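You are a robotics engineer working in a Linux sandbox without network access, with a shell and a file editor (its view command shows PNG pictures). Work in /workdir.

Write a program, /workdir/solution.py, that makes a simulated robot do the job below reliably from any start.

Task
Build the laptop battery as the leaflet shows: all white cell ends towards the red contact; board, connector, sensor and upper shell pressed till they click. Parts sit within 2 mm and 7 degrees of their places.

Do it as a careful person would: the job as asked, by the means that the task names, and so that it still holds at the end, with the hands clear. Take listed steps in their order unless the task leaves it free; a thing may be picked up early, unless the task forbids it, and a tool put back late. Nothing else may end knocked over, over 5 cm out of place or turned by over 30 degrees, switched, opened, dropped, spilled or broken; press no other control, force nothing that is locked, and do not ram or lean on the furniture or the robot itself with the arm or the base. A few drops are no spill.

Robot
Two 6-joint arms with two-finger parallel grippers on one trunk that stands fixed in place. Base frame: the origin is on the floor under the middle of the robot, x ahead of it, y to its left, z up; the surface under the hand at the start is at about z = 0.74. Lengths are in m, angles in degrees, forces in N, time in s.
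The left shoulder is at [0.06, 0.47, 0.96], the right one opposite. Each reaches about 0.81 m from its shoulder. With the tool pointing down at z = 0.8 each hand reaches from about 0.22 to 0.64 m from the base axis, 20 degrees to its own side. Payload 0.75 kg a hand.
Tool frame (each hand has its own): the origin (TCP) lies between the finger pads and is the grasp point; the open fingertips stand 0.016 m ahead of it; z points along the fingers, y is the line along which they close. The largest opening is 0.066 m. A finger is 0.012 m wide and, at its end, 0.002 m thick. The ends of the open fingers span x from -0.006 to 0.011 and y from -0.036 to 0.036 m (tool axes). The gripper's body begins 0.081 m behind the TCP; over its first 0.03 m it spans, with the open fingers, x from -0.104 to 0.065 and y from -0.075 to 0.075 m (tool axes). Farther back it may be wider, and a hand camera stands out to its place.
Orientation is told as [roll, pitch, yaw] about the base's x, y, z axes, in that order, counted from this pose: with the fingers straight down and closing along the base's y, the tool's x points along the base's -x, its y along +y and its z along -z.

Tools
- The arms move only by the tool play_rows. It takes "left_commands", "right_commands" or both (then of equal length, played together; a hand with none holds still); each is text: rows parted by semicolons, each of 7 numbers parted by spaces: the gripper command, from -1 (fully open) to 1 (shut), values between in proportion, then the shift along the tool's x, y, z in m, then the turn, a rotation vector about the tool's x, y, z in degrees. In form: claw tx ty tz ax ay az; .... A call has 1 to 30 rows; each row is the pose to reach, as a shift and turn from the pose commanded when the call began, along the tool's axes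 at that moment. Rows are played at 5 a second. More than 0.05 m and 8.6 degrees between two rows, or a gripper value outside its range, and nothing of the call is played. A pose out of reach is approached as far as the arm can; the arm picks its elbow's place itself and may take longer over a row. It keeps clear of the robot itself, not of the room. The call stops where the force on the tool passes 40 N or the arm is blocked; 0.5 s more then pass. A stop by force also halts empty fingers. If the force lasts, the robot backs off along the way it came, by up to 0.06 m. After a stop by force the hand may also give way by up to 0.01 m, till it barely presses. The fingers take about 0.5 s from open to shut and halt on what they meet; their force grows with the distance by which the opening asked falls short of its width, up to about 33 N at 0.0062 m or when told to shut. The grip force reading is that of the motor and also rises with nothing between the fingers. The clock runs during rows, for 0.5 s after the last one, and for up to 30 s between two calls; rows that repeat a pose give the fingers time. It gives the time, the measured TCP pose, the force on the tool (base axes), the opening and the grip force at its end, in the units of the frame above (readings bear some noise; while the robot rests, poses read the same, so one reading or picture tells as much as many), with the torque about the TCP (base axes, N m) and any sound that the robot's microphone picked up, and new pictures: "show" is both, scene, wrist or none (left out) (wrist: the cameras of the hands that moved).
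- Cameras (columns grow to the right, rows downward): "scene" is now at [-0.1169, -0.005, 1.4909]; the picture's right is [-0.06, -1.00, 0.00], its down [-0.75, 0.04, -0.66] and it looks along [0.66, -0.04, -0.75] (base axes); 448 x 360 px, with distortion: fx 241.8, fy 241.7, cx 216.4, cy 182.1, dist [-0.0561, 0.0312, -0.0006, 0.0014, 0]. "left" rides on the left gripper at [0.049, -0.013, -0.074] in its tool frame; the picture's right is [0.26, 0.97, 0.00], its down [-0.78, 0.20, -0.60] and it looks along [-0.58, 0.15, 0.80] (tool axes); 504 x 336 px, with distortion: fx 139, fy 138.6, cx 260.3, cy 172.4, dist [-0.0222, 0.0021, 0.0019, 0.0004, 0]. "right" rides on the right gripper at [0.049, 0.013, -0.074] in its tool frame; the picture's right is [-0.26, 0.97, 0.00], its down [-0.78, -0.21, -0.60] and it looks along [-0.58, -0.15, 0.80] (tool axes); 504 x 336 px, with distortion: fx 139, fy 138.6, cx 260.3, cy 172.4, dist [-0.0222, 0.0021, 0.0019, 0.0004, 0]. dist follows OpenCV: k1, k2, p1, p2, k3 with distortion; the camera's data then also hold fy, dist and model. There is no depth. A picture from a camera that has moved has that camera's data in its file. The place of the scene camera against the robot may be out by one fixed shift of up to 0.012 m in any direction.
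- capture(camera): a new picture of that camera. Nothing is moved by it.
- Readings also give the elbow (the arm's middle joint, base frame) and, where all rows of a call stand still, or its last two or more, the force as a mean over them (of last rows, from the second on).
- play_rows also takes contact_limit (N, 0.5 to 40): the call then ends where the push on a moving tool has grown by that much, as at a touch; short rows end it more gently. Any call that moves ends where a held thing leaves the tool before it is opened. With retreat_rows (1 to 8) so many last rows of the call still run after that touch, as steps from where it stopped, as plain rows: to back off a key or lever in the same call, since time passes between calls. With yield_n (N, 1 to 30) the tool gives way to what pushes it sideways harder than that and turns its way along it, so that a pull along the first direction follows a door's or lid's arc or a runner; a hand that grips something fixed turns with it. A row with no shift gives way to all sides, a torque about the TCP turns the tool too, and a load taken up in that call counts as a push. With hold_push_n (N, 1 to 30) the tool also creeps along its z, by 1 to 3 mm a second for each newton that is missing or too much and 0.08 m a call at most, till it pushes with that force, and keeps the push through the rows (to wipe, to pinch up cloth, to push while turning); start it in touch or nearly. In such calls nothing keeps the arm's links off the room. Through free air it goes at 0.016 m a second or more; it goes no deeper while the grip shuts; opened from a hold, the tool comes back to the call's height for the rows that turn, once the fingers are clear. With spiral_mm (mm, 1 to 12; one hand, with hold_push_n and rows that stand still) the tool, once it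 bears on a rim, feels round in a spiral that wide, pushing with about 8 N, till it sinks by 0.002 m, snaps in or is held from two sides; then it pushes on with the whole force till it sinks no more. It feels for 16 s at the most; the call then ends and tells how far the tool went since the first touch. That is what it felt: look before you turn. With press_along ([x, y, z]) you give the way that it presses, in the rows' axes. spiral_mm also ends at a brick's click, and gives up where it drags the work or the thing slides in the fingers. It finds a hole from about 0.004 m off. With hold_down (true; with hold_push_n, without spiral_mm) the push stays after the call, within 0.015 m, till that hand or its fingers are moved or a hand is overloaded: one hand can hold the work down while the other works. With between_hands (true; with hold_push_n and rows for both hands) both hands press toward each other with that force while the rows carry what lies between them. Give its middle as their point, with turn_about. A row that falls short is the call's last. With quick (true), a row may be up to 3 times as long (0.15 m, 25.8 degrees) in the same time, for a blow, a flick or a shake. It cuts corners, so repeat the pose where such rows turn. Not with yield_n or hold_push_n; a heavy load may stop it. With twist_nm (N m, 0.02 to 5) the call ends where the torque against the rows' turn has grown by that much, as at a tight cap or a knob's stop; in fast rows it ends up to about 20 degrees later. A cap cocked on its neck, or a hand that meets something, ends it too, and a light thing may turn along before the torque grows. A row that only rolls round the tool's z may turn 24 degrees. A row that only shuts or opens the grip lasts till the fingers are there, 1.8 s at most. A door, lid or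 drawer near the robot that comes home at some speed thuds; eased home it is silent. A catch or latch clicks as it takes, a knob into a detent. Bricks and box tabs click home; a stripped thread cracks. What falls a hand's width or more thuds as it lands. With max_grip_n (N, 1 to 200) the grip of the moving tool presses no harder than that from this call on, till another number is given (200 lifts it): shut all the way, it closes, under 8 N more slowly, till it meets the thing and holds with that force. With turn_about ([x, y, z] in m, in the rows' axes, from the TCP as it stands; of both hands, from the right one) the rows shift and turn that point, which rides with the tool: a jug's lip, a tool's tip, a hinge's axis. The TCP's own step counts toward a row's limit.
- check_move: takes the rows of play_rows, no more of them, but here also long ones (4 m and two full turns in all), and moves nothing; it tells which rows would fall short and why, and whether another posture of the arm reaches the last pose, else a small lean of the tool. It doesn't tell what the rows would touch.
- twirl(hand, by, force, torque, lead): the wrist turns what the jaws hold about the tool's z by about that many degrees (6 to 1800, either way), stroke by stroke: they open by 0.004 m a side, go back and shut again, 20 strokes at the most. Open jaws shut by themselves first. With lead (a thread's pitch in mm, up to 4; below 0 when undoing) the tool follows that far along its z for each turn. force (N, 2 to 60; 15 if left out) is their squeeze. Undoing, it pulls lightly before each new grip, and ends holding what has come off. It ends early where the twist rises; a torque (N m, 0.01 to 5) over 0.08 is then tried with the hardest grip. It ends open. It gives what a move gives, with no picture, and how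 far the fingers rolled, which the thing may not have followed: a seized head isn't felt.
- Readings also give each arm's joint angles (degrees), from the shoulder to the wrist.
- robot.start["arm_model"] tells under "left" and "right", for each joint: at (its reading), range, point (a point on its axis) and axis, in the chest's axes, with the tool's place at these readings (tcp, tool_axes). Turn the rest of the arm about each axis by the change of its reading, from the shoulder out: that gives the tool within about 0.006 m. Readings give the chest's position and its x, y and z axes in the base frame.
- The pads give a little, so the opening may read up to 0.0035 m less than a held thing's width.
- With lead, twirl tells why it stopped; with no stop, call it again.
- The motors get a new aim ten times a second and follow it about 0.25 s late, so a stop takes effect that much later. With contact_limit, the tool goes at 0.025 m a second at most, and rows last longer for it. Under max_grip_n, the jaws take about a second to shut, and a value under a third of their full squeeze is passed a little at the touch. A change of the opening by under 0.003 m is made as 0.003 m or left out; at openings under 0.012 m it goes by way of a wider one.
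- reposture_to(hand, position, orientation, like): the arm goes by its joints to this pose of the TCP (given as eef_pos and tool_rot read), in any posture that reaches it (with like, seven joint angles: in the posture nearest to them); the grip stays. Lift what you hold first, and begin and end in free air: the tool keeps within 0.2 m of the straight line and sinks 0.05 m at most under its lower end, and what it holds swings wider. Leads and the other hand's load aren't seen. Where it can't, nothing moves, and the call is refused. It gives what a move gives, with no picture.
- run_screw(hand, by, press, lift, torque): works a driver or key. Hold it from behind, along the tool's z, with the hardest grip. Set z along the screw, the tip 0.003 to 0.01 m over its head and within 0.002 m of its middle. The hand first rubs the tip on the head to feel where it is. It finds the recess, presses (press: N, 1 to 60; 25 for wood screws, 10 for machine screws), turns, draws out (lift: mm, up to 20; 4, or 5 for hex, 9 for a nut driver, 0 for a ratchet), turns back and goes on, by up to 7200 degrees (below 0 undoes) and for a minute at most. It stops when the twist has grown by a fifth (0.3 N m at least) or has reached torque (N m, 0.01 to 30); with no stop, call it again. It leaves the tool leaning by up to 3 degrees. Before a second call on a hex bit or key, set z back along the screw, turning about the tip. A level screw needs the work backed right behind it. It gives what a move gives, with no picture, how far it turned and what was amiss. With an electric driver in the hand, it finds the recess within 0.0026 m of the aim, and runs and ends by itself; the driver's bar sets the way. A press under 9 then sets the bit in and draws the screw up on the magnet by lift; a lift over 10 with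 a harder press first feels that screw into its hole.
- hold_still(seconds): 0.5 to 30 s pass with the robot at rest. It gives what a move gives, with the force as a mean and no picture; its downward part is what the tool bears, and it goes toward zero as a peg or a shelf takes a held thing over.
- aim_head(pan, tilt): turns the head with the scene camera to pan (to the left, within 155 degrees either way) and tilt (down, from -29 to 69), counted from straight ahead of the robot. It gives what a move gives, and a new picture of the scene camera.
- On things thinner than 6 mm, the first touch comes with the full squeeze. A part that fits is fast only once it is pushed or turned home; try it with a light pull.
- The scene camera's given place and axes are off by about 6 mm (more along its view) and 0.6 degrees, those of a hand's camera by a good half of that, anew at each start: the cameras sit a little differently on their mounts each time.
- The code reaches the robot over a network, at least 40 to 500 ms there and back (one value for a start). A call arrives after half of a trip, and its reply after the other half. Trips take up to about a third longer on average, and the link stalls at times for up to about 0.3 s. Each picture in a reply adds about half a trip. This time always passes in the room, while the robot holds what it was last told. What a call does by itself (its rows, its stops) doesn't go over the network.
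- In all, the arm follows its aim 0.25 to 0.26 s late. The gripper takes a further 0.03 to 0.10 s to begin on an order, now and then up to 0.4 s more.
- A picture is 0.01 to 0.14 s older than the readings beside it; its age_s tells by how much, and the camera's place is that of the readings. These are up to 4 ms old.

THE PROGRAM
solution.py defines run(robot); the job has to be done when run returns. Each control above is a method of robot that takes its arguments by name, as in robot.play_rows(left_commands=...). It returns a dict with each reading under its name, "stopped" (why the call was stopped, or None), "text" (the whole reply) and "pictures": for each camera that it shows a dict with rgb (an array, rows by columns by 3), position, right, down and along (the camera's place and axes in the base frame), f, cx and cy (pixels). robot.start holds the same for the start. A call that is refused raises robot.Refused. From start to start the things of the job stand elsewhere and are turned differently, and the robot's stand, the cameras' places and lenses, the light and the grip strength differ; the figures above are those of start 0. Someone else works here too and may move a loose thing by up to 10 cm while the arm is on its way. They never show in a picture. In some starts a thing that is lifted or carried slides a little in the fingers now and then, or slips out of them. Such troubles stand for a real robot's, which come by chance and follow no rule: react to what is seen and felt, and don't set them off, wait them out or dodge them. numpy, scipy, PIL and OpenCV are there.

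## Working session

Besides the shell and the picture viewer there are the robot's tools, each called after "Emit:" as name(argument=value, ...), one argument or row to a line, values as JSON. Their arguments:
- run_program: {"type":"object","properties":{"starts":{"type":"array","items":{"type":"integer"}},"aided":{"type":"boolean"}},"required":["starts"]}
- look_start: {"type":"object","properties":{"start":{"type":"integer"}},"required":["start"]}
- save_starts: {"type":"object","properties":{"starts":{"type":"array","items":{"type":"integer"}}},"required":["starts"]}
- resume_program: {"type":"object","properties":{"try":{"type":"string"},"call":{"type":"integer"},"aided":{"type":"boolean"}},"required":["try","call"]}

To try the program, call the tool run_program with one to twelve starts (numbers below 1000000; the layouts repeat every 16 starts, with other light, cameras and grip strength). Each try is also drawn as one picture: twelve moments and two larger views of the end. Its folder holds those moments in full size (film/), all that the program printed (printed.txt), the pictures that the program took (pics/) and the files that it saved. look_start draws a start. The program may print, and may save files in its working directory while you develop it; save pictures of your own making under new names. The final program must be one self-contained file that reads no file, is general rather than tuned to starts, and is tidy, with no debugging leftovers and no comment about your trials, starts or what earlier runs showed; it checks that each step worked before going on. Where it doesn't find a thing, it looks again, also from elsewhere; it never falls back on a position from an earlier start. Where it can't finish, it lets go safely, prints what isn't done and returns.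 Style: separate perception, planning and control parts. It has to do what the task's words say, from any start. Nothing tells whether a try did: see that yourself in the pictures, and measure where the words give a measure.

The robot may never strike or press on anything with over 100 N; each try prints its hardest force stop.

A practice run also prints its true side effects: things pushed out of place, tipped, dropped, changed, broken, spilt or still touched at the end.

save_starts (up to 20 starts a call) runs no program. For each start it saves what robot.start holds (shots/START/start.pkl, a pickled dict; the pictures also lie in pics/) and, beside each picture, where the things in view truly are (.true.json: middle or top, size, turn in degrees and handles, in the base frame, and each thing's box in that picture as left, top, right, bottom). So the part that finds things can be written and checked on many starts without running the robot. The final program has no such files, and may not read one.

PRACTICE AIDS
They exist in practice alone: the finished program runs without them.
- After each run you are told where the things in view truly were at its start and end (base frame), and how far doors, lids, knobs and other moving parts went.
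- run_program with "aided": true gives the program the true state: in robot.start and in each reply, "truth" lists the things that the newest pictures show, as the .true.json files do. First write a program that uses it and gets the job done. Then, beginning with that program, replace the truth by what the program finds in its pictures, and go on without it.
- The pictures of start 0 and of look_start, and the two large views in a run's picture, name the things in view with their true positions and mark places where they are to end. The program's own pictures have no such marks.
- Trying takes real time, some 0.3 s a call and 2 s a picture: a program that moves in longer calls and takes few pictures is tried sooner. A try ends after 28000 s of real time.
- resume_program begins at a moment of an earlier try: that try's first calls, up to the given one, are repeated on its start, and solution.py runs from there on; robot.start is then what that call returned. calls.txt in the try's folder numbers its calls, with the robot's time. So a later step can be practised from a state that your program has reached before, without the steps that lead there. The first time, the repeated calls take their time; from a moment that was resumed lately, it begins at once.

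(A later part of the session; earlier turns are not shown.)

```bash
cd /workdir && cat src/h_handle.py src/i_fit.py
```

```text
# ======================================================================================
# Control: looking round, and handling parts
# ======================================================================================

class Rig:
    """Both arms and the bench, with the moves through free air and the looks at the table."""

    def __init__(self, robot):
        self.robot, self.bench = robot, Bench()
        self.arms = [Arm(robot, "left"), Arm(robot, "right")]
        self.planner = Planner(self.bench, self.arms)

    def travel(self, arm, goal, **how):
        return arm.run(self.planner.route(arm, goal), **how)

    @staticmethod
    def parked(arm):
        return pointing([300, 380 * arm.sign, 1000], -30 * arm.sign)

    def park(self, arm):
        if distance(arm.tool, self.parked(arm))[0] > 40:
            self.travel(arm, self.parked(arm))

    def make_way(self, arm):
        self.park(self.planner.other(arm))

    def scene(self):
        return View(self.robot.capture(camera="scene")["pictures"]["scene"])

    def get_ready(self):
        """Find the lower shell, learn how the hands and their cameras truly sit, and find the parts."""
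        bench = self.bench
        for arm in self.arms:
            self.park(arm)
        scene = self.scene()
        score, bench.shell = find_shell(scene)
        for pan in 0, 25, -25:
            if score < 0.6:
                scene = View(self.robot.aim_head(pan=pan, tilt=52)["pictures"]["scene"])
                score, bench.shell = find_shell(scene)
        if score < 0.6:
            raise Trouble("the lower shell is not to be seen")
        scene.rgb *= table_gain(scene, bench.shell)
        views = []
        for arm in self.arms:
            wide = self.look_over(arm)
            arm.gain = np.median([table_gain(view, bench.shell) for view in wide], 0)
            for view in wide:
                view.rgb *= arm.gain
            views += wide + self.calibrate(arm)
            self.park(arm)
        bench.take_stock([view.arm.place(view) for view in views] + [scene], KINDS, False)

    def look_over(self, arm):
        spots = (320, 400), (480, 400), (470, 170), (320, 90)
        return [self.travel(arm, pointing([x, y * arm.sign, 950]), show=True) for x, y in spots]

    def calibrate(self, arm):
        views = []
        for seed in range(3):
            fresh = []
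            for goal, opening in zip(self.planner.sights(arm, seed), (OPEN, OPEN, 36, OPEN, 36)):
                arm.opening = opening
                fresh.append(self.travel(arm, goal, show=True))
            calibrate_camera(arm, fresh[:4])
            views += fresh
            missed = [view for k, view in enumerate(fresh) if not self.bench.register(view, k < 3)]
            if sum(not self.bench.register(view) for view in missed) <= 1:
                note("calibrated", arm.side, arm.calibration.x[:15])  #dev
                return views
        raise Trouble("the %s hand's camera does not make out the lower shell" % arm.side)

    def search(self, kind, everywhere):
        """Look closely where a part was last seen and, if need be, over the whole table."""
        bench, views, spots = self.bench, [], self.bench.last_seen.get(kind, [])[:1]
        for arm in self.arms:
            goals = [goal for spot in spots for goal in self.planner.closer_sights(arm, spot)]
            if goals or everywhere or not spots:
                self.make_way(arm)
                arm.opening = OPEN
                views += [self.travel(arm, goal, show=True) for goal in goals]
                views += self.look_over(arm) if everywhere or not spots else []
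                self.park(arm)
        scene = self.scene()
        scene.rgb *= table_gain(scene, bench.shell)
        bench.take_stock(views + [scene], [kind], True)


class Handler:
    """Picks parts up, passes them on and sets them down. A step ends early, with nothing amiss,
    where a closer look shows that it has to be planned anew."""

    ROUGH, NEAR = np.array([6, 6, 4, 5, 5, 7.0]), np.array([2, 2, 2, 1.5, 1.5, 2])
    SLIPPED, STEADY = np.array([1.5, 0.3, 1.0, 2, 3, 1.2]), np.array([0.5, 0.2, 0.4, 1, 1.2, 0.6])

    def __init__(self, rig):
        self.rig, self.bench, self.planner = rig, rig.bench, rig.planner

    def watch(self, part, view, spread=SLIPPED):
        """See that a part is still in the hand, and how."""
        if part.holder.gap < 0.45 * part.width:
            raise Trouble("the %s has slipped out" % part.kind.name)
        self.bench.locate_held(part, view, spread)

    def sight(self, part, views, spread):
        if not self.bench.locate(part, views, spread):
            self.bench.lose(part)
            raise Trouble("the %s is not where it was seen" % part.kind.name)

    def close_on(self, part, grasp):
        """The last of the way to a part, and the grip."""
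        arm, goal = grasp.arm, part.lying @ grasp.tool
        arm.settle(drawn_back(goal, 11), 1.0)
        arm.move(goal, 5, free=False)
        arm.settle(goal, 1.2, tries=2)
        note("at the grasp", arm.side, arm.miss(goal))  #dev
        if np.linalg.norm(arm.miss(goal)) > 4:
            raise Trouble("the fingers do not get to the %s" % part.kind.name)
        arm.grip(0, 5)
        note("gap %.1f of %.1f" % (arm.gap, grasp.width))  #dev
        if not max(0.45 * grasp.width, grasp.width - 4) < arm.gap < grasp.width + 2:
            raise Trouble("the fingers have not got the %s" % part.kind.name)
        part.grasped(arm, grasp.width)

    def pick(self, part, grasp):
        arm, planned = grasp.arm, part.lying
        if len(part.failed) > 5:
            self.bench.lose(part)
            raise Trouble("the %s cannot be picked up" % part.kind.name)
        part.failed.append(planned @ grasp.tool)
        self.rig.make_way(arm)
        arm.opening = max(spread_for(grasp.width), 30)
        views = [self.rig.travel(arm, drawn_back(planned @ grasp.tool, 45), show=True)]
        self.sight(part, views, self.ROUGH)
        tips = apply(part.lying @ grasp.tool, finger_cloud(arm.opening))
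        for other in self.bench.parts:
            if other is not part and clearance(tips, [(other.kind.solid, other.lying)]) < 8:
                self.bench.locate(other, views, self.ROUGH / 2)
        goal = part.lying @ grasp.tool
        if distance(planned, part.lying)[1] > 25 or np.isinf(
                self.planner.stand_cost(arm, goal[None], spread_for(grasp.width), part)[0]):
            return
        arm.opening, planned = spread_for(grasp.width), part.lying
        views.append(arm.move(drawn_back(goal, 15), 15, show=True))
        self.sight(part, views, self.NEAR)
        if distance(planned, part.lying)[1] > 25:
            return
        self.close_on(part, grasp)
        part.failed.clear()
        self.watch(part, arm.move(shift(0, 0, 24) @ arm.tool, 8, show=True))

    def hand_over(self, part, giving, taking):
        giver, taker, planned = giving.arm, taking.arm, part.in_hand
        self.rig.park(taker)
        self.watch(part, self.rig.travel(giver, self.planner.meeting(giving, taking) @ giving.tool, show=True))
        if np.greater(distance(planned, part.in_hand), (3, 8)).any():
            return
        part.lying, taker.opening = part.pose, max(spread_for(taking.width), 30)
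        self.rig.travel(taker, drawn_back(part.lying @ taking.tool, 70))
        views = []
        for way, spread in (38, [4, 4, 4, 2, 2, 2]), (13, [2, 2, 2, 1.5, 1.5, 1.5]):
            views.append(taker.move(drawn_back(part.lying @ taking.tool, way), 15, show=True))
            self.bench.locate_offered(part, views, spread)
            if distance(planned, part.in_hand)[1] > 45:
                return taker.move(drawn_back(taker.tool, 60))
            taker.opening = spread_for(taking.width)
        self.close_on(part, taking)
        giver.grip(spread_for(giving.width))
        giver.move(drawn_back(giver.tool, 55), 12)
        self.rig.park(giver)
        self.watch(part, taker.grip(0, 0, show=True))

    def let_go(self, part):
        """Open the fingers, draw them off and see where the part stays."""
        arm = part.holder
        arm.relax()
        part.released()
        arm.grip(loosened(part.kind, part.width))
        arm.move(drawn_back(arm.tool, 12), 4, free=False)
        arm.opening = max(arm.opening, 30)
        return arm.move(drawn_back(arm.tool, 16), 8, show=True)

    def set_down(self, part, taking=None):
        arm = part.holder
        spot = self.planner.stopover(part, Grasp(arm, inv(part.in_hand), part.width), taking)[1]
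        if spot is None:
            raise Trouble("there is no room for the %s" % part.kind.name)
        self.rig.make_way(arm)
        self.watch(part, self.rig.travel(arm, shift(0, 0, 22) @ spot @ inv(part.in_hand), show=True))
        spot = min((spot @ twin for twin in part.kind.twins), key=lambda T: distance(T, part.pose)[1])
        arm.move(shift(0, 0, 4) @ spot @ inv(part.in_hand), 8)
        arm.move(shift(0, 0, -1.5) @ spot @ inv(part.in_hand), 2, free=False)
        self.sight(part, [self.let_go(part)], self.NEAR)

    def touch(self, arm, tool):
        """Bring shut fingertips down on something, and give the pose in which they bear on it."""
        arm.settle(shift(0, 0, 7) @ tool, 1.0)
        for depth in 1.5, 4, 7:
            arm.move(shift(0, 0, -depth) @ tool, 3, free=False)
            if arm.miss(shift(0, 0, -depth) @ tool)[2] < -1.2:
                break
        return arm.tool

    def lift_off(self, arm):
        arm.relax()
        arm.move(shift(0, 0, 14) @ arm.tool, 5, free=False)
        arm.opening = 36
        return arm.move(drawn_back(arm.tool, 20), 10, show=True)

    def pull_nearer(self, part):
        plan = self.planner.pull(part)
        if not plan:
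            self.bench.lose(part)
            raise Trouble("the %s is out of reach" % part.kind.name)
        arm, tool, way = plan
        self.rig.make_way(arm)
        on_part, planned, arm.opening = inv(part.lying) @ tool, part.lying, 36
        self.sight(part, [self.rig.travel(arm, drawn_back(tool, 35), show=True)], self.ROUGH)
        if distance(planned, part.lying)[1] > 25:
            return
        arm.opening = 0
        start = self.touch(arm, part.lying @ on_part)
        arm.bear(start, -3 * Z)
        arm.bear(shift(way) @ start, -3 * Z + 1.5 * unit(way), 12)
        part.lying = shift(-arm.miss(start) * (1, 1, 0)) @ part.lying
        self.sight(part, [self.lift_off(arm)], 1.5 * self.ROUGH)
# ======================================================================================
# Control: putting parts into the lower shell
# ======================================================================================

class Fitter(Handler):
    """The joints are too soft and sticky to hit a slot exactly. So one corner of a part goes in
    first, with room to spare, and is then pushed against the slot's end, which guides the rest."""

    SPARE = 2.5

    def check(self, part, view, spread=Handler.STEADY):
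        self.bench.register(view)
        self.watch(part, view, spread)

    def put_in(self, part, place):
        arm, kind = part.holder, part.kind
        self.rig.make_way(arm)
        _, spin, entry = self.planner.entry(part, place)
        part.reframe(spin)
        planned = part.in_hand
        if kind is LID:
            return self.put_on(part, place)

        def tool(*where, **how):
            return entry.pose(*where, **how) @ inv(part.in_hand)

        self.check(part, self.rig.travel(arm, tool(kind.mouth + 20, 1, self.SPARE), show=True), self.SLIPPED)
        if np.greater(distance(planned, part.in_hand), (3, 8)).any():
            return
        for across in 0, 0, 0.6, -0.6, 0, 1.2, -1.2, 0, 0.6, -0.6:
            if self.lead_toe(part, entry, tool, across) and self.lower_heel(part, entry, tool):
                if kind is CELL or self.work_down(part, entry, tool):
                    break
        else:
            raise Trouble("the %s does not find its slot" % kind.name)
        if kind.clicks:
            part.clicked = self.press(arm, -self.bench.shell[:3, 0])
        view = self.let_go(part)
        part.lying = self.bench.seat(place) @ shift(0, 0, 1)
        self.review(part, place, view)

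    def lead_toe(self, part, entry, tool, across):
        """Dip the toe, and tell whether it has gone into the slot."""
        arm, top, deep = part.holder, max(part.kind.mouth, RIM - FLOOR), part.kind.mouth - entry.rise
        self.check(part, arm.move(tool(top + 5, 1, self.SPARE, across), 4, show=True))
        tolerance = 1.2 - 0.6 * np.abs(entry.aside)
        arm.settle(tool(top + 3, 1, self.SPARE, across), tolerance, part.in_hand @ entry.toe)
        note("hover", entry.state(part.pose))  #dev
        arm.move(tool(deep - 0.7, 1, self.SPARE, across), 2.5, free=False)
        note("dip", entry.state(part.pose), "wanted %.1f" % deep)  #dev
        return entry.state(part.pose).toe < deep + 2.2

    def lower_heel(self, part, entry, tool):
        """Push the toe against the slot's end and let the heel down; tell whether it has gone in."""
        arm, deep = part.holder, part.kind.mouth - entry.rise
        for force in 0.8, 1.6, 2.6:
            arm.bear(tool(deep + 0.2, 1), force * entry.ahead, 3)
            note("slide", entry.state(part.pose))  #dev
            if entry.state(part.pose).back < -4:
                return False
            if entry.state(part.pose).back > 1.2 and force < 2.5:
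                continue
            arm.bear(tool(deep - 1, 0.6), force * entry.ahead)
            note("heel", entry.state(part.pose))  #dev
            if entry.state(part.pose).heel < part.kind.mouth - 1.2:
                arm.bear(tool(entry.last), 0.4 * entry.ahead, 3)
                note("level", entry.state(part.pose))  #dev
                return True
        return False

    def work_down(self, part, entry, tool):
        """Rock a part under a light push till it is down, and tell whether it is."""
        arm, height = part.holder, np.inf
        for amount in 0, 1, 1.8, 2.5:
            for along, across in ((1, 1), (-1, -1), (1, -1), (-1, 1)) if amount else ():
                push = amount * (0.5 * along * entry.ahead + 0.3 * across * entry.aside)
                arm.bear(tool(0, yaw=along * across * amount * 15 / part.kind.half[1]), push - 2.5 * Z, rest=0)
            self.check(part, arm.bear(tool(0), -2.5 * Z, show=True))
            state = entry.state(part.pose)
            note("down", state)  #dev
            before, height = height, max(state.toe, state.heel)
            if height < (2.2 if part.kind.clicks else 1.2) or before - 0.4 < height < 3.2:
                break
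        return height < 3.2

    def press(self, arm, inward, most=26):
        """Press down harder and harder till something clicks. A slight slant keeps the shell from tipping."""
        start, clicks = arm.tool, arm.clicks
        for force in range(6, most + 1, 2):
            arm.bear(start, force * (0.08 * inward - Z), 1)
            note("press", force, "reads %.0f" % arm.force, -arm.miss(start))  #dev
            if arm.clicks > clicks or arm.force > 33 or np.linalg.norm(arm.miss(start)) > 7:
                break
        return arm.clicks > clicks

    def review(self, part, place, view):
        """See whether a part that has been let go sits in its place. A click is proof of that."""
        self.bench.register(view)
        seen = self.bench.locate(part, [view], [0.7, 0.7, 2.5, 3, 3, 1] if part.kind is CELL else [0.5, 0.5, 1.2, 1, 1, 1])
        offset = self.bench.offset(part, place)
        note("review", part.kind.name, offset.ravel(), part.clicked, seen)  #dev
        if part.clicked or not part.kind.clicks and np.abs(offset).max() < 3:
            part.place, part.lying = place, self.bench.seat(place)

    def is_started(self, part, place):
        """Whether a loose part is in its slot, but not home."""
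        offset = self.bench.offset(part, place)
        return np.abs(offset[:, :2]).max() < 2.5 and offset[:, 2].max() < part.kind.mouth - 1.5

    def press_home(self, part, place):
        """Press with the fingertips on a part that is in its slot."""
        bench, kind = self.bench, part.kind
        heights = bench.offset(part, place)[:, 2]
        along = 0.5 * kind.half[1] * np.clip(heights[1] - heights[0], -1, 1)
        across = heading(part.lying[:3, 1]) - 90

        def point():
            return apply(part.lying, along * Y) + kind.half[2] * Z

        cost, arm, tool = self.planner.touch([point()], part, (across, across + 180))
        if np.isinf(cost):
            raise Trouble("the %s cannot be pressed" % kind.name)
        self.rig.make_way(arm)
        tool, arm.opening = shift(-point()) @ tool, 36
        view = self.rig.travel(arm, drawn_back(shift(point()) @ tool, 25), show=True)
        bench.register(view)
        bench.locate(part, [view], self.NEAR / 2)
        arm.opening = 0
        self.touch(arm, shift(point()) @ tool)
        part.clicked |= self.press(arm, -bench.shell[:3, 0], 26 if kind.clicks else 8) and kind.clicks
        part.lying = shift((bench.seat(place)[2, 3] - part.lying[2, 3]) / 2 * Z) @ part.lying
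        self.review(part, place, self.lift_off(arm))

    def put_on(self, lid, place):
        """Hook a front corner of the upper shell over the lip, draw it up to the lip, and fold it down."""
        arm, seat, planned = lid.holder, self.bench.seat(place), lid.in_hand
        end = 1 if (inv(lid.in_hand) @ TIP)[1, 3] > 0 else -1
        corners = LID.half * [(-1, end, -1), (-1, -end, -1), (1, end, -1), (1, -end, -1)]
        inward = seat[:3, 0] - end * seat[:3, 1]

        def tool(height, out=(0, 0), tilt=0.0, roll=0.0):
            tipped = about(shift(corners[0]), [0, 0, 0, -end * tilt, -roll, 0])
            return seat @ shift(-out[0], end * out[1], height) @ tipped @ inv(lid.in_hand)

        def state():
            return apply(inv(seat) @ lid.pose, corners) - corners

        self.check(lid, self.rig.travel(arm, tool(26, (65, 0)), show=True), self.SLIPPED)
        if np.greater(distance(planned, lid.in_hand), (5, 8)).any():
            return
        arm.move(tool(22), 15)
        arm.settle(tool(20, (0, 0), 0.7, 4), 1.0)
        arm.move(tool(6, (0.5, 0.5), 0.7, 4), 4)
        for out in (1, 1), (1, 1), (2, 2), (0.3, 2), (2, 0.3):
            arm.move(tool(4.5, out, 0.7, 4), 3, free=False)
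            arm.settle(tool(4, out, 0.7, 4), 0.8)
            note("lid hover", state().ravel())  #dev
            arm.bear(tool(-1, out, 0.7, 4), -1.0 * Z, 3)
            note("lid corner", state().ravel())  #dev
            arm.bear(tool(0, (0, 0), 0.7, 4), 1.5 * inward - 1.5 * Z, 3)
            note("lid drawn", state().ravel())  #dev
            arm.bear(tool(0, (0, 0), 0, 4), 1.5 * inward - 2 * Z, 2)
            note("lid edge", state().ravel())  #dev
            arm.bear(tool(0), 1.0 * inward - 3 * Z, 4)
            note("lid folded", state().ravel())  #dev
            self.check(lid, arm.bear(tool(0), -4 * Z, show=True))
            note("lid seen", state().ravel())  #dev
            lid.clicked = self.press(arm, 0 * X)
            note("lid pressed", state().ravel())  #dev
            if lid.clicked:
                break
            arm.relax()
        self.review(lid, place, self.let_go(lid))
```

```bash
cd /workdir && cat src/j_job.py dev/trace.py dev/build dev/lib.py dev/steps.py dev/fl.py dev/fits.py
```

```text
# ======================================================================================
# The job
# ======================================================================================

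class Job:
    """Takes the steps of the leaflet in their order, each till its part is seen in place."""

    MOVES, SEARCHES, DEAR = 24, 4, 12.0

    def __init__(self, robot):
        self.rig = Rig(robot)
        self.bench, self.planner, self.hands = self.rig.bench, self.rig.planner, Fitter(self.rig)
        self.steps = [(kind, place) for kind in KINDS for place in kind.places]

    def done(self, place):
        return any(part.place is place for part in self.bench.parts)

    def loose(self, kind):
        return [part for part in self.bench.parts if part.kind is kind and part.place is None]

    def fill(self, kind, place):
        searches = pulls = presses = 0
        for _ in range(self.MOVES):
            trace_move(self)  #dev
            try:
                parts = self.loose(kind)
                held = [part for part in parts if part.holder]
                started = [part for part in parts if not part.holder and self.hands.is_started(part, place)]
                if not parts:
                    searches += 1
                    if searches > self.SEARCHES:
                        return
                    self.rig.search(kind, searches > 1)
                elif started and presses < 3:
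                    presses += 1
                    self.hands.press_home(started[0], place)
                else:
                    near = [part for part in parts if np.abs(self.bench.offset(part, place)).max() < 40]
                    plans = [(*self.planner.holds(part, place), part) for part in held or near or parts]
                    cost, series, part = min(plans, key=lambda plan: plan[0])
                    note("plan", kind.name, "%.1f" % cost, series and [(g.arm.side, g.in_air) for g in series], part.pose[:3, 3])  #dev
                    if not held and (series is None or cost > self.DEAR and pulls < 2 and kind is not CELL):
                        pulls += 1
                        self.hands.pull_nearer(part)
                    else:
                        self.advance(part, place, series)
            except Trouble as trouble:
                note("TROUBLE", trouble)  #dev
                self.recover()
            if self.done(place):
                return

    def advance(self, part, place, series):
        if not part.holder:
            self.hands.pick(part, series[0])
        elif series is None:
            self.hands.set_down(part)
        elif len(series) == 1:
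            self.hands.put_in(part, place)
        elif series[1].in_air:
            self.hands.hand_over(part, *series[:2])
        else:
            self.hands.set_down(part, series[1])

    def recover(self):
        """After trouble: notice what has been dropped, and get the hands clear of things."""
        for arm in self.rig.arms:
            for part in [part for part in self.bench.parts if part.holder is arm]:
                if arm.gap < 0.45 * part.width:
                    self.bench.lose(part)
            try:
                if any(part.holder is arm for part in self.bench.parts):
                    arm.move(shift(0, 0, 20) @ arm.tool, 5, free=False)
                elif distance(arm.tool, self.rig.parked(arm))[0] > 40:
                    arm.grip(min(arm.gap + 8, OPEN) if arm.gap > 1 and arm.opening == 0 else arm.opening)
                    arm.move(drawn_back(arm.tool, 40), 8, free=False)
            except Trouble:
                pass

    def work(self):
        self.rig.get_ready()
        for kind, place in self.steps:
            trace_step(self, kind, place)  #dev
            self.fill(kind, place)
            if not self.done(place):
                note("GAVE UP", kind.name); self.clear_away(); continue  #dev
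                raise Trouble("the %s could not be fitted" % kind.name)

    def clear_away(self):
        """Set down what is still held, and take the hands away."""
        for _ in range(3):
            try:
                for part in [part for part in self.bench.parts if part.holder]:
                    self.hands.set_down(part)
                for arm in self.rig.arms:
                    self.rig.park(arm)
                return
            except Trouble:
                self.recover()


def run(robot):
    job = Job(robot)
    trace_start(job)  #dev
    try:
        job.work()
    except Trouble as trouble:
        print("Stopped: %s." % trouble)
    job.clear_away()
    left = [kind.name for kind, place in job.steps if not job.done(place)]
    print("Not done: %s." % ", ".join(left) if left else "The battery is built.")
    trace_end()  #dev
import pickle, time, os
np.set_printoptions(suppress=True,linewidth=220,precision=2)
TR=dict(calls=[],fits=[],t0=time.time(),ims=[],n=0,verbose=True)
def trace_call(arm,free):
    TR['calls'].append((arm.side,arm.chain.inverse(arm.command),arm.q.copy(),arm.way.copy(),free,arm.reply['t'],np.r_[arm.reply[arm.side+'_wrist_force'],arm.reply[arm.side+'_wrist_torque']],arm.gap,arm.opening))
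    TR['t']=arm.reply['t']
    txt=[l for l in arm.reply['text'].split('\n') if any(k in l for k in('sound','click','thud','crack','heard'))]
    if txt: note('SOUND',txt)
    if arm.reply['stopped']: note('STOPPED',str(arm.reply['stopped'])[:160].replace('\n',' '))
    if truth_of(arm.reply): TR['truth']=truth_of(arm.reply)
def fmt(a):
    if hasattr(a,'_fields'): return ' '.join('%s %.1f'%x for x in zip(a._fields,a))
    if isinstance(a,np.ndarray): return '['+' '.join('%.1f'%x for x in a.ravel())+']'
    if isinstance(a,list) and a and isinstance(a[0],tuple): return ' '.join('('+','.join(str(x) if not isinstance(x,(float,np.floating)) else '%g'%round(float(x),2) for x in t)+')' for t in a)
    return str(a)
def note(*a):
    with open('log.txt','a') as f: print('[%d %.0f]'%(TR['robot']._n,TR.get('t',0)),*map(fmt,a),file=f)
def trace_start(job):
    TR['robot']=job.rig.robot; TR['job']=job
    if 'dev_start' in globals(): dev_start(job)
def state_of(job):
    B=job.bench
    return dict(n=TR['robot']._n,shell=B.shell,play=B.play,clutter=B.clutter.__dict__,
        parts=[dict(p.__dict__,kind=KINDS.index(p.kind),holder=None,place=None if p.place is None else [q is p.place for q in p.kind.places].index(True)) for p in B.parts],
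        arms=[dict(cal=(a.calibration.x,a.calibration.P,a.calibration.q),lag=(a.lag.x,a.lag.P),mount=a.mount,gain=a.gain,way=a.way,opening=a.opening,command=a.command) for a in job.rig.arms])
def trace_step(job,kind,place):
    k=[p is place for _,p in job.steps].index(True); note('=== STEP',k,kind.name,'cpu %.0f'%time.process_time())
    os.makedirs('st',exist_ok=True); pickle.dump(state_of(job),open('st/%d.pkl'%k,'wb'))
def picture_of(view,bodies,others=(),label='',size=330,focus=None):
    o=Outline(view,bodies,others,400)
    px=o.locate(o.edges(bodies))[0] if len(o.edge) else np.array([[0,0],[view.width,view.height]])
    lo,hi=px.min(0)-10,px.max(0)+10
    if focus is not None: lo,hi=focus[:2],focus[2:]
    c,h=(np.add(lo,hi))/2,max(np.subtract(hi,lo).max()/2,35); z=size/(2*h)
    M=np.array([[-z,0,size/2+z*c[0]],[0,-z,size/2+z*c[1]]])
    im=cv2.warpAffine(view.rgb.clip(0,255).astype(np.uint8)[:,:,::-1],M,(size,size),flags=cv2.INTER_CUBIC)
    im=((im/255.)**.7*255).astype(np.uint8)
    for u,v in px@M[:,:2].T+M[:,2]:
        if 0<=u<size-1 and 0<=v<size-1: im[int(v+.5),int(u+.5)]=(255,0,255)
    cv2.putText(im,label,(3,13),0,.42,(0,255,255),1)
    return im
def keep_image(im):
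    os.makedirs('fit',exist_ok=True); cv2.imwrite('fit/%03d.jpg'%TR['n'],im,[cv2.IMWRITE_JPEG_QUALITY,92]); TR['n']+=1
def trace_fit(tag,fit,*more):
    if not TR['verbose']: return
    view,place,others=fit.sights[-1]
    note(' fit',TR['n'],tag,'agr %.2f len %d'%(fit.agreement,fit.length),fit.x[:6],*more)
    keep_image(picture_of(view,place(fit.x),others,'%d %s %.2f'%(TR['n'],tag,fit.agreement)))
def trace_end():
    pickle.dump(TR['calls'],open('calls.pkl','wb')); note('real %.0f cpu %.0f'%(time.time()-TR['t0'],time.process_time()))
def truth_of(o):
    t=o.get('truth',[]); return t['things'] if isinstance(t,dict) else t
def truth_pose(t):
    T=shift(np.array(t['centre'])*1000); n=t['name']
    if 'contact' in n: return T@turn(Z,t['yaw'])
    if n in('control board','connector','heat sensor'): return T@turn(Z,t['yaw']+270)@turn(Y,t['tilt'])
    return T@turn(Z,t['yaw']+90)@turn(X,0)
LIMIT,STEP_LIMIT=1700,330
class Enough(BaseException): pass
def trace_view(view): view.n=TR['robot']._n; view.truth=truth_of(view.arm.reply); view.side=view.arm.side; view.gain=view.arm.gain
def trace_move(job):
    if TR.get('t',0)>LIMIT or TR.get('t',0)-TR['t_step']>STEP_LIMIT: note('OUT OF TIME'); trace_end(); raise Enough
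_step=trace_step
def trace_step(job,kind,place): TR['t_step']=TR.get('t',0); _step(job,kind,place)
_run=run
def run(robot):
    try: _run(robot)
    except Enough: print('out of time')
TR['cases']=[]
def true_frame(B):
    y=min((-90,-40,10,60,110,160),key=lambda y:abs(y-B.shell[1,3])); x=min((448,498),key=lambda x:abs(x-B.shell[0,3]))
    return B.shell@shift(-x,-y,-740)
def trace_case(B,part,views,spread,bodies,tag,T,seen):
    start=bodies(np.zeros(len(spread)),UPRIGHT)[0][1]; v=views[-1]; F=true_frame(B); true=None
    ts=[t for t in v.truth if t['name']==part.kind.name]
    if ts:
        t=min(ts,key=lambda t:np.linalg.norm(apply(F,np.array(t['centre'])*1000)-start[:3,3])); c=apply(F,np.array(t['centre'])*1000)
        true=dict(t,at=c); d=T[:3,3]-c
        note('   truth',tag,'err',d,'tool',d@v.tool[:3,:3],'start off %.1f'%np.linalg.norm(start[:3,3]-c),'tilt',t['tilt'],'' if seen else 'UNSEEN')
    TR['cases'].append(dict(fit=TR['n']-1,tag=tag,kind=KINDS.index(part.kind),start=start,T=T,seen=seen,spread=np.array(spread),true=true,F=F,shell=B.shell,twins=part.twins,
        in_hand=part.in_hand,holder_gap=part.holder.gap if part.holder else None,others=[(KINDS.index(p.kind),p.pose) for p in B.parts if p is not part],
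        views=[dict(n=w.n,side=w.side,pose=w.pose,tool=w.tool,gap=w.gap,gain=w.gain,q=w.q) for w in views]))
    if true and tag=='lying' and np.linalg.norm(start[:3,3]-c)<12 and (not seen or np.linalg.norm(d)>4.5):
        note('   REPAIRED'); return shift(c-start[:3,3])@start,True
    return T,seen
_end=trace_end
def trace_end(): pickle.dump(TR['cases'],open('cases.pkl','wb')); _end()
#!/bin/bash
cd /workdir; cat src/a_*.py src/[b-z]_*.py dev/trace.py "$@" > solution.py; python3 -m py_compile solution.py
import glob,pickle,sys,time,os,json
sys.path.insert(0,'/workdir/dev')
for _f in sorted(glob.glob('/workdir/src/[a-z]_*.py')): exec(compile(open(_f).read(),_f,'exec'))
from mont import mont,bgr,zoom
np.set_printoptions(suppress=True,linewidth=200,precision=2)
if 'TABLE_TONE' not in globals(): TABLE_TONE=np.array([125.,132,138])
def overlay(view,bodies,others=(),crop=None,z=4,gamma=0.6,reach=400,col=(0,255,0)):
    o=Outline(view,bodies,others,reach)
    px=o.locate(o.edges(bodies))[0] if len(o.edge) else np.zeros((0,2))
    if crop is None:
        lo=np.maximum(px.min(0)-8,0).astype(int); hi=np.minimum(px.max(0)+8,[view.width,view.height]).astype(int); crop=(*lo,*hi)
    im=bgr({'rgb':view.rgb.clip(0,255).astype(np.uint8)},crop,z,False,gamma)
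    for u,v in (px-crop[:2]+.5)*z:
        if 0<=u<im.shape[1] and 0<=v<im.shape[0]: im[int(v),int(u)]=col
    return im
def load(run): return pickle.load(open(glob.glob('/workdir/runs/%s/D.pkl'%run)[0],'rb'))
def pic(d): return d['o']['pictures'][d['side']]
def trace_fit(*a): pass
def trace_call(*a): pass
def note(*a): pass
def survey(s):
    D=load('012_start%d'%s); views=[]
    for d in D['views']:
        v=View(d['pic']); v.pose,v.tool,v.gap,v.q,v.side=d['pose'],d['tool'],d['gap'],d['q'],d['side']; views.append(v)
    S=View(D['scene']); S.rgb*=table_gain(S,D['shell'])
    for vs in(views[:9],views[9:]):
        g=np.median([table_gain(v,D['shell']) for v in vs[:4]],0)
        for v in vs: v.rgb*=g
    return D,views,S
def truth_pose(t):
    T=shift(np.array(t['centre'])*1000); n=t['name']
    if 'contact' in n: return T@turn(Z,t['yaw'])
    if n in('control board','connector','heat sensor'): return T@turn(Z,t['yaw']+270)@turn(Y,t['tilt'])
    return T@turn(Z,t['yaw']+90)@turn(X,0)
def truth_parts(s):
    names={k.name:k for k in KINDS}; seen={}
    for f in sorted(glob.glob('/workdir/shots/%d/pics/*.true.json'%(s%16))):
        for t in json.load(open(f))['things']:
            if t['name'] in names: seen[tuple(t['centre'])]=(names[t['name']],truth_pose(t))
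    return list(seen.values())

SHELL_AT=lambda s:np.array([448+50*(s%16 in(9,10,11)),[-40,60,-90,60,160,10,110,10,-40,-40,60,60,-40,-40,110,60][s%16],740.])
class FakeArm:
    def __init__(s,side):
        s.side,s.sign=side,1 if side=='left' else -1; s.chain=Chain([60,470*s.sign,960]); s.calibration=Calibration(s.chain); s.opening=66
        s.q=s.calibration.posture(pointing([300,380*s.sign,1010],-30*s.sign))
    def solids(s): return []
    tool=property(lambda s:s.calibration.tool(s.q))
def describe(T):
    return 'lean %.0f'%np.degrees(np.arccos(-T[2,2]))
def load_state(run,k):
    S=pickle.load(open(glob.glob('/workdir/runs/%s*/st/%d.pkl'%(run,k))[0],'rb')); B=Bench(); B.shell,B.play=S['shell'],S['play']
    B.clutter=Clutter.__new__(Clutter); B.clutter.__dict__.update(S['clutter'])
    for d in S['parts']:
        p=Part(KINDS[d['kind']],d['lying']); p.__dict__.update(d,kind=p.kind); p.place=None if d['place'] is None else p.kind.places[d['place']]; B.parts.append(p)
    arms=[FakeArm('left'),FakeArm('right')]
    for a,d in zip(arms,S['arms']): a.calibration.x,a.calibration.P,a.calibration.q=d['cal']
    return B,arms,Planner(B,arms)
def trace_case(B,part,views,spread,bodies,tag,T,seen): return T,seen
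import sys,re,glob
# steps.py RUN n [steps...] : first n lines of each step, without fit lines unless -f
fits='-f' in sys.argv; a=[x for x in sys.argv[1:] if x!='-f']
for f in sorted(glob.glob('/workdir/runs/%s*/log.txt'%a[0])):
    n=int(a[1]); want=set(map(int,a[2:])); k=-1; c=0; print('#####',f.split('/')[-2])
    for l in open(f):
        l=l.rstrip()
        m=re.search(r'=== STEP (\d+)',l)
        if m: k=int(m.group(1)); c=0
        if k<0 or (want and k not in want): continue
        if ' fit ' in l and (not fits or 'shell left' in l or 'shell right' in l): continue
        c+=1
        if c<=n or 'GAVE UP' in l: print(l[:150])
import sys,re,glob
# fl.py RUN from to : log lines of calls from..to without shell fits
f=glob.glob('/workdir/runs/%s*/log.txt'%sys.argv[1])[0]; a=list(map(int,sys.argv[2:]))
for l in open(f):
    m=re.match(r'\[(\d+) ',l)
    if m and any(i<=int(m.group(1))<=j for i,j in zip(a[::2],a[1::2])) and 'shell left' not in l and 'shell right' not in l: print(l.rstrip()[:150])
import sys,glob,cv2
from mont import mont
ims=[]
for a in sys.argv[1:]:
    if '_' in a: run=glob.glob('/workdir/runs/%s*/fit'%a)[0]; continue
    i,j=map(int,(a.split('-')*2)[:2]) if '-' in a else (int(a),int(a))
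    ims+=[cv2.imread('%s/%03d.jpg'%(run,k)) for k in range(i,j+1)]
ims=[i for i in ims if i is not None]
mont(ims,min(5,len(ims)),'v/a.png')
```

```bash
cd /workdir && dev/build
```

```text
(no output)
```

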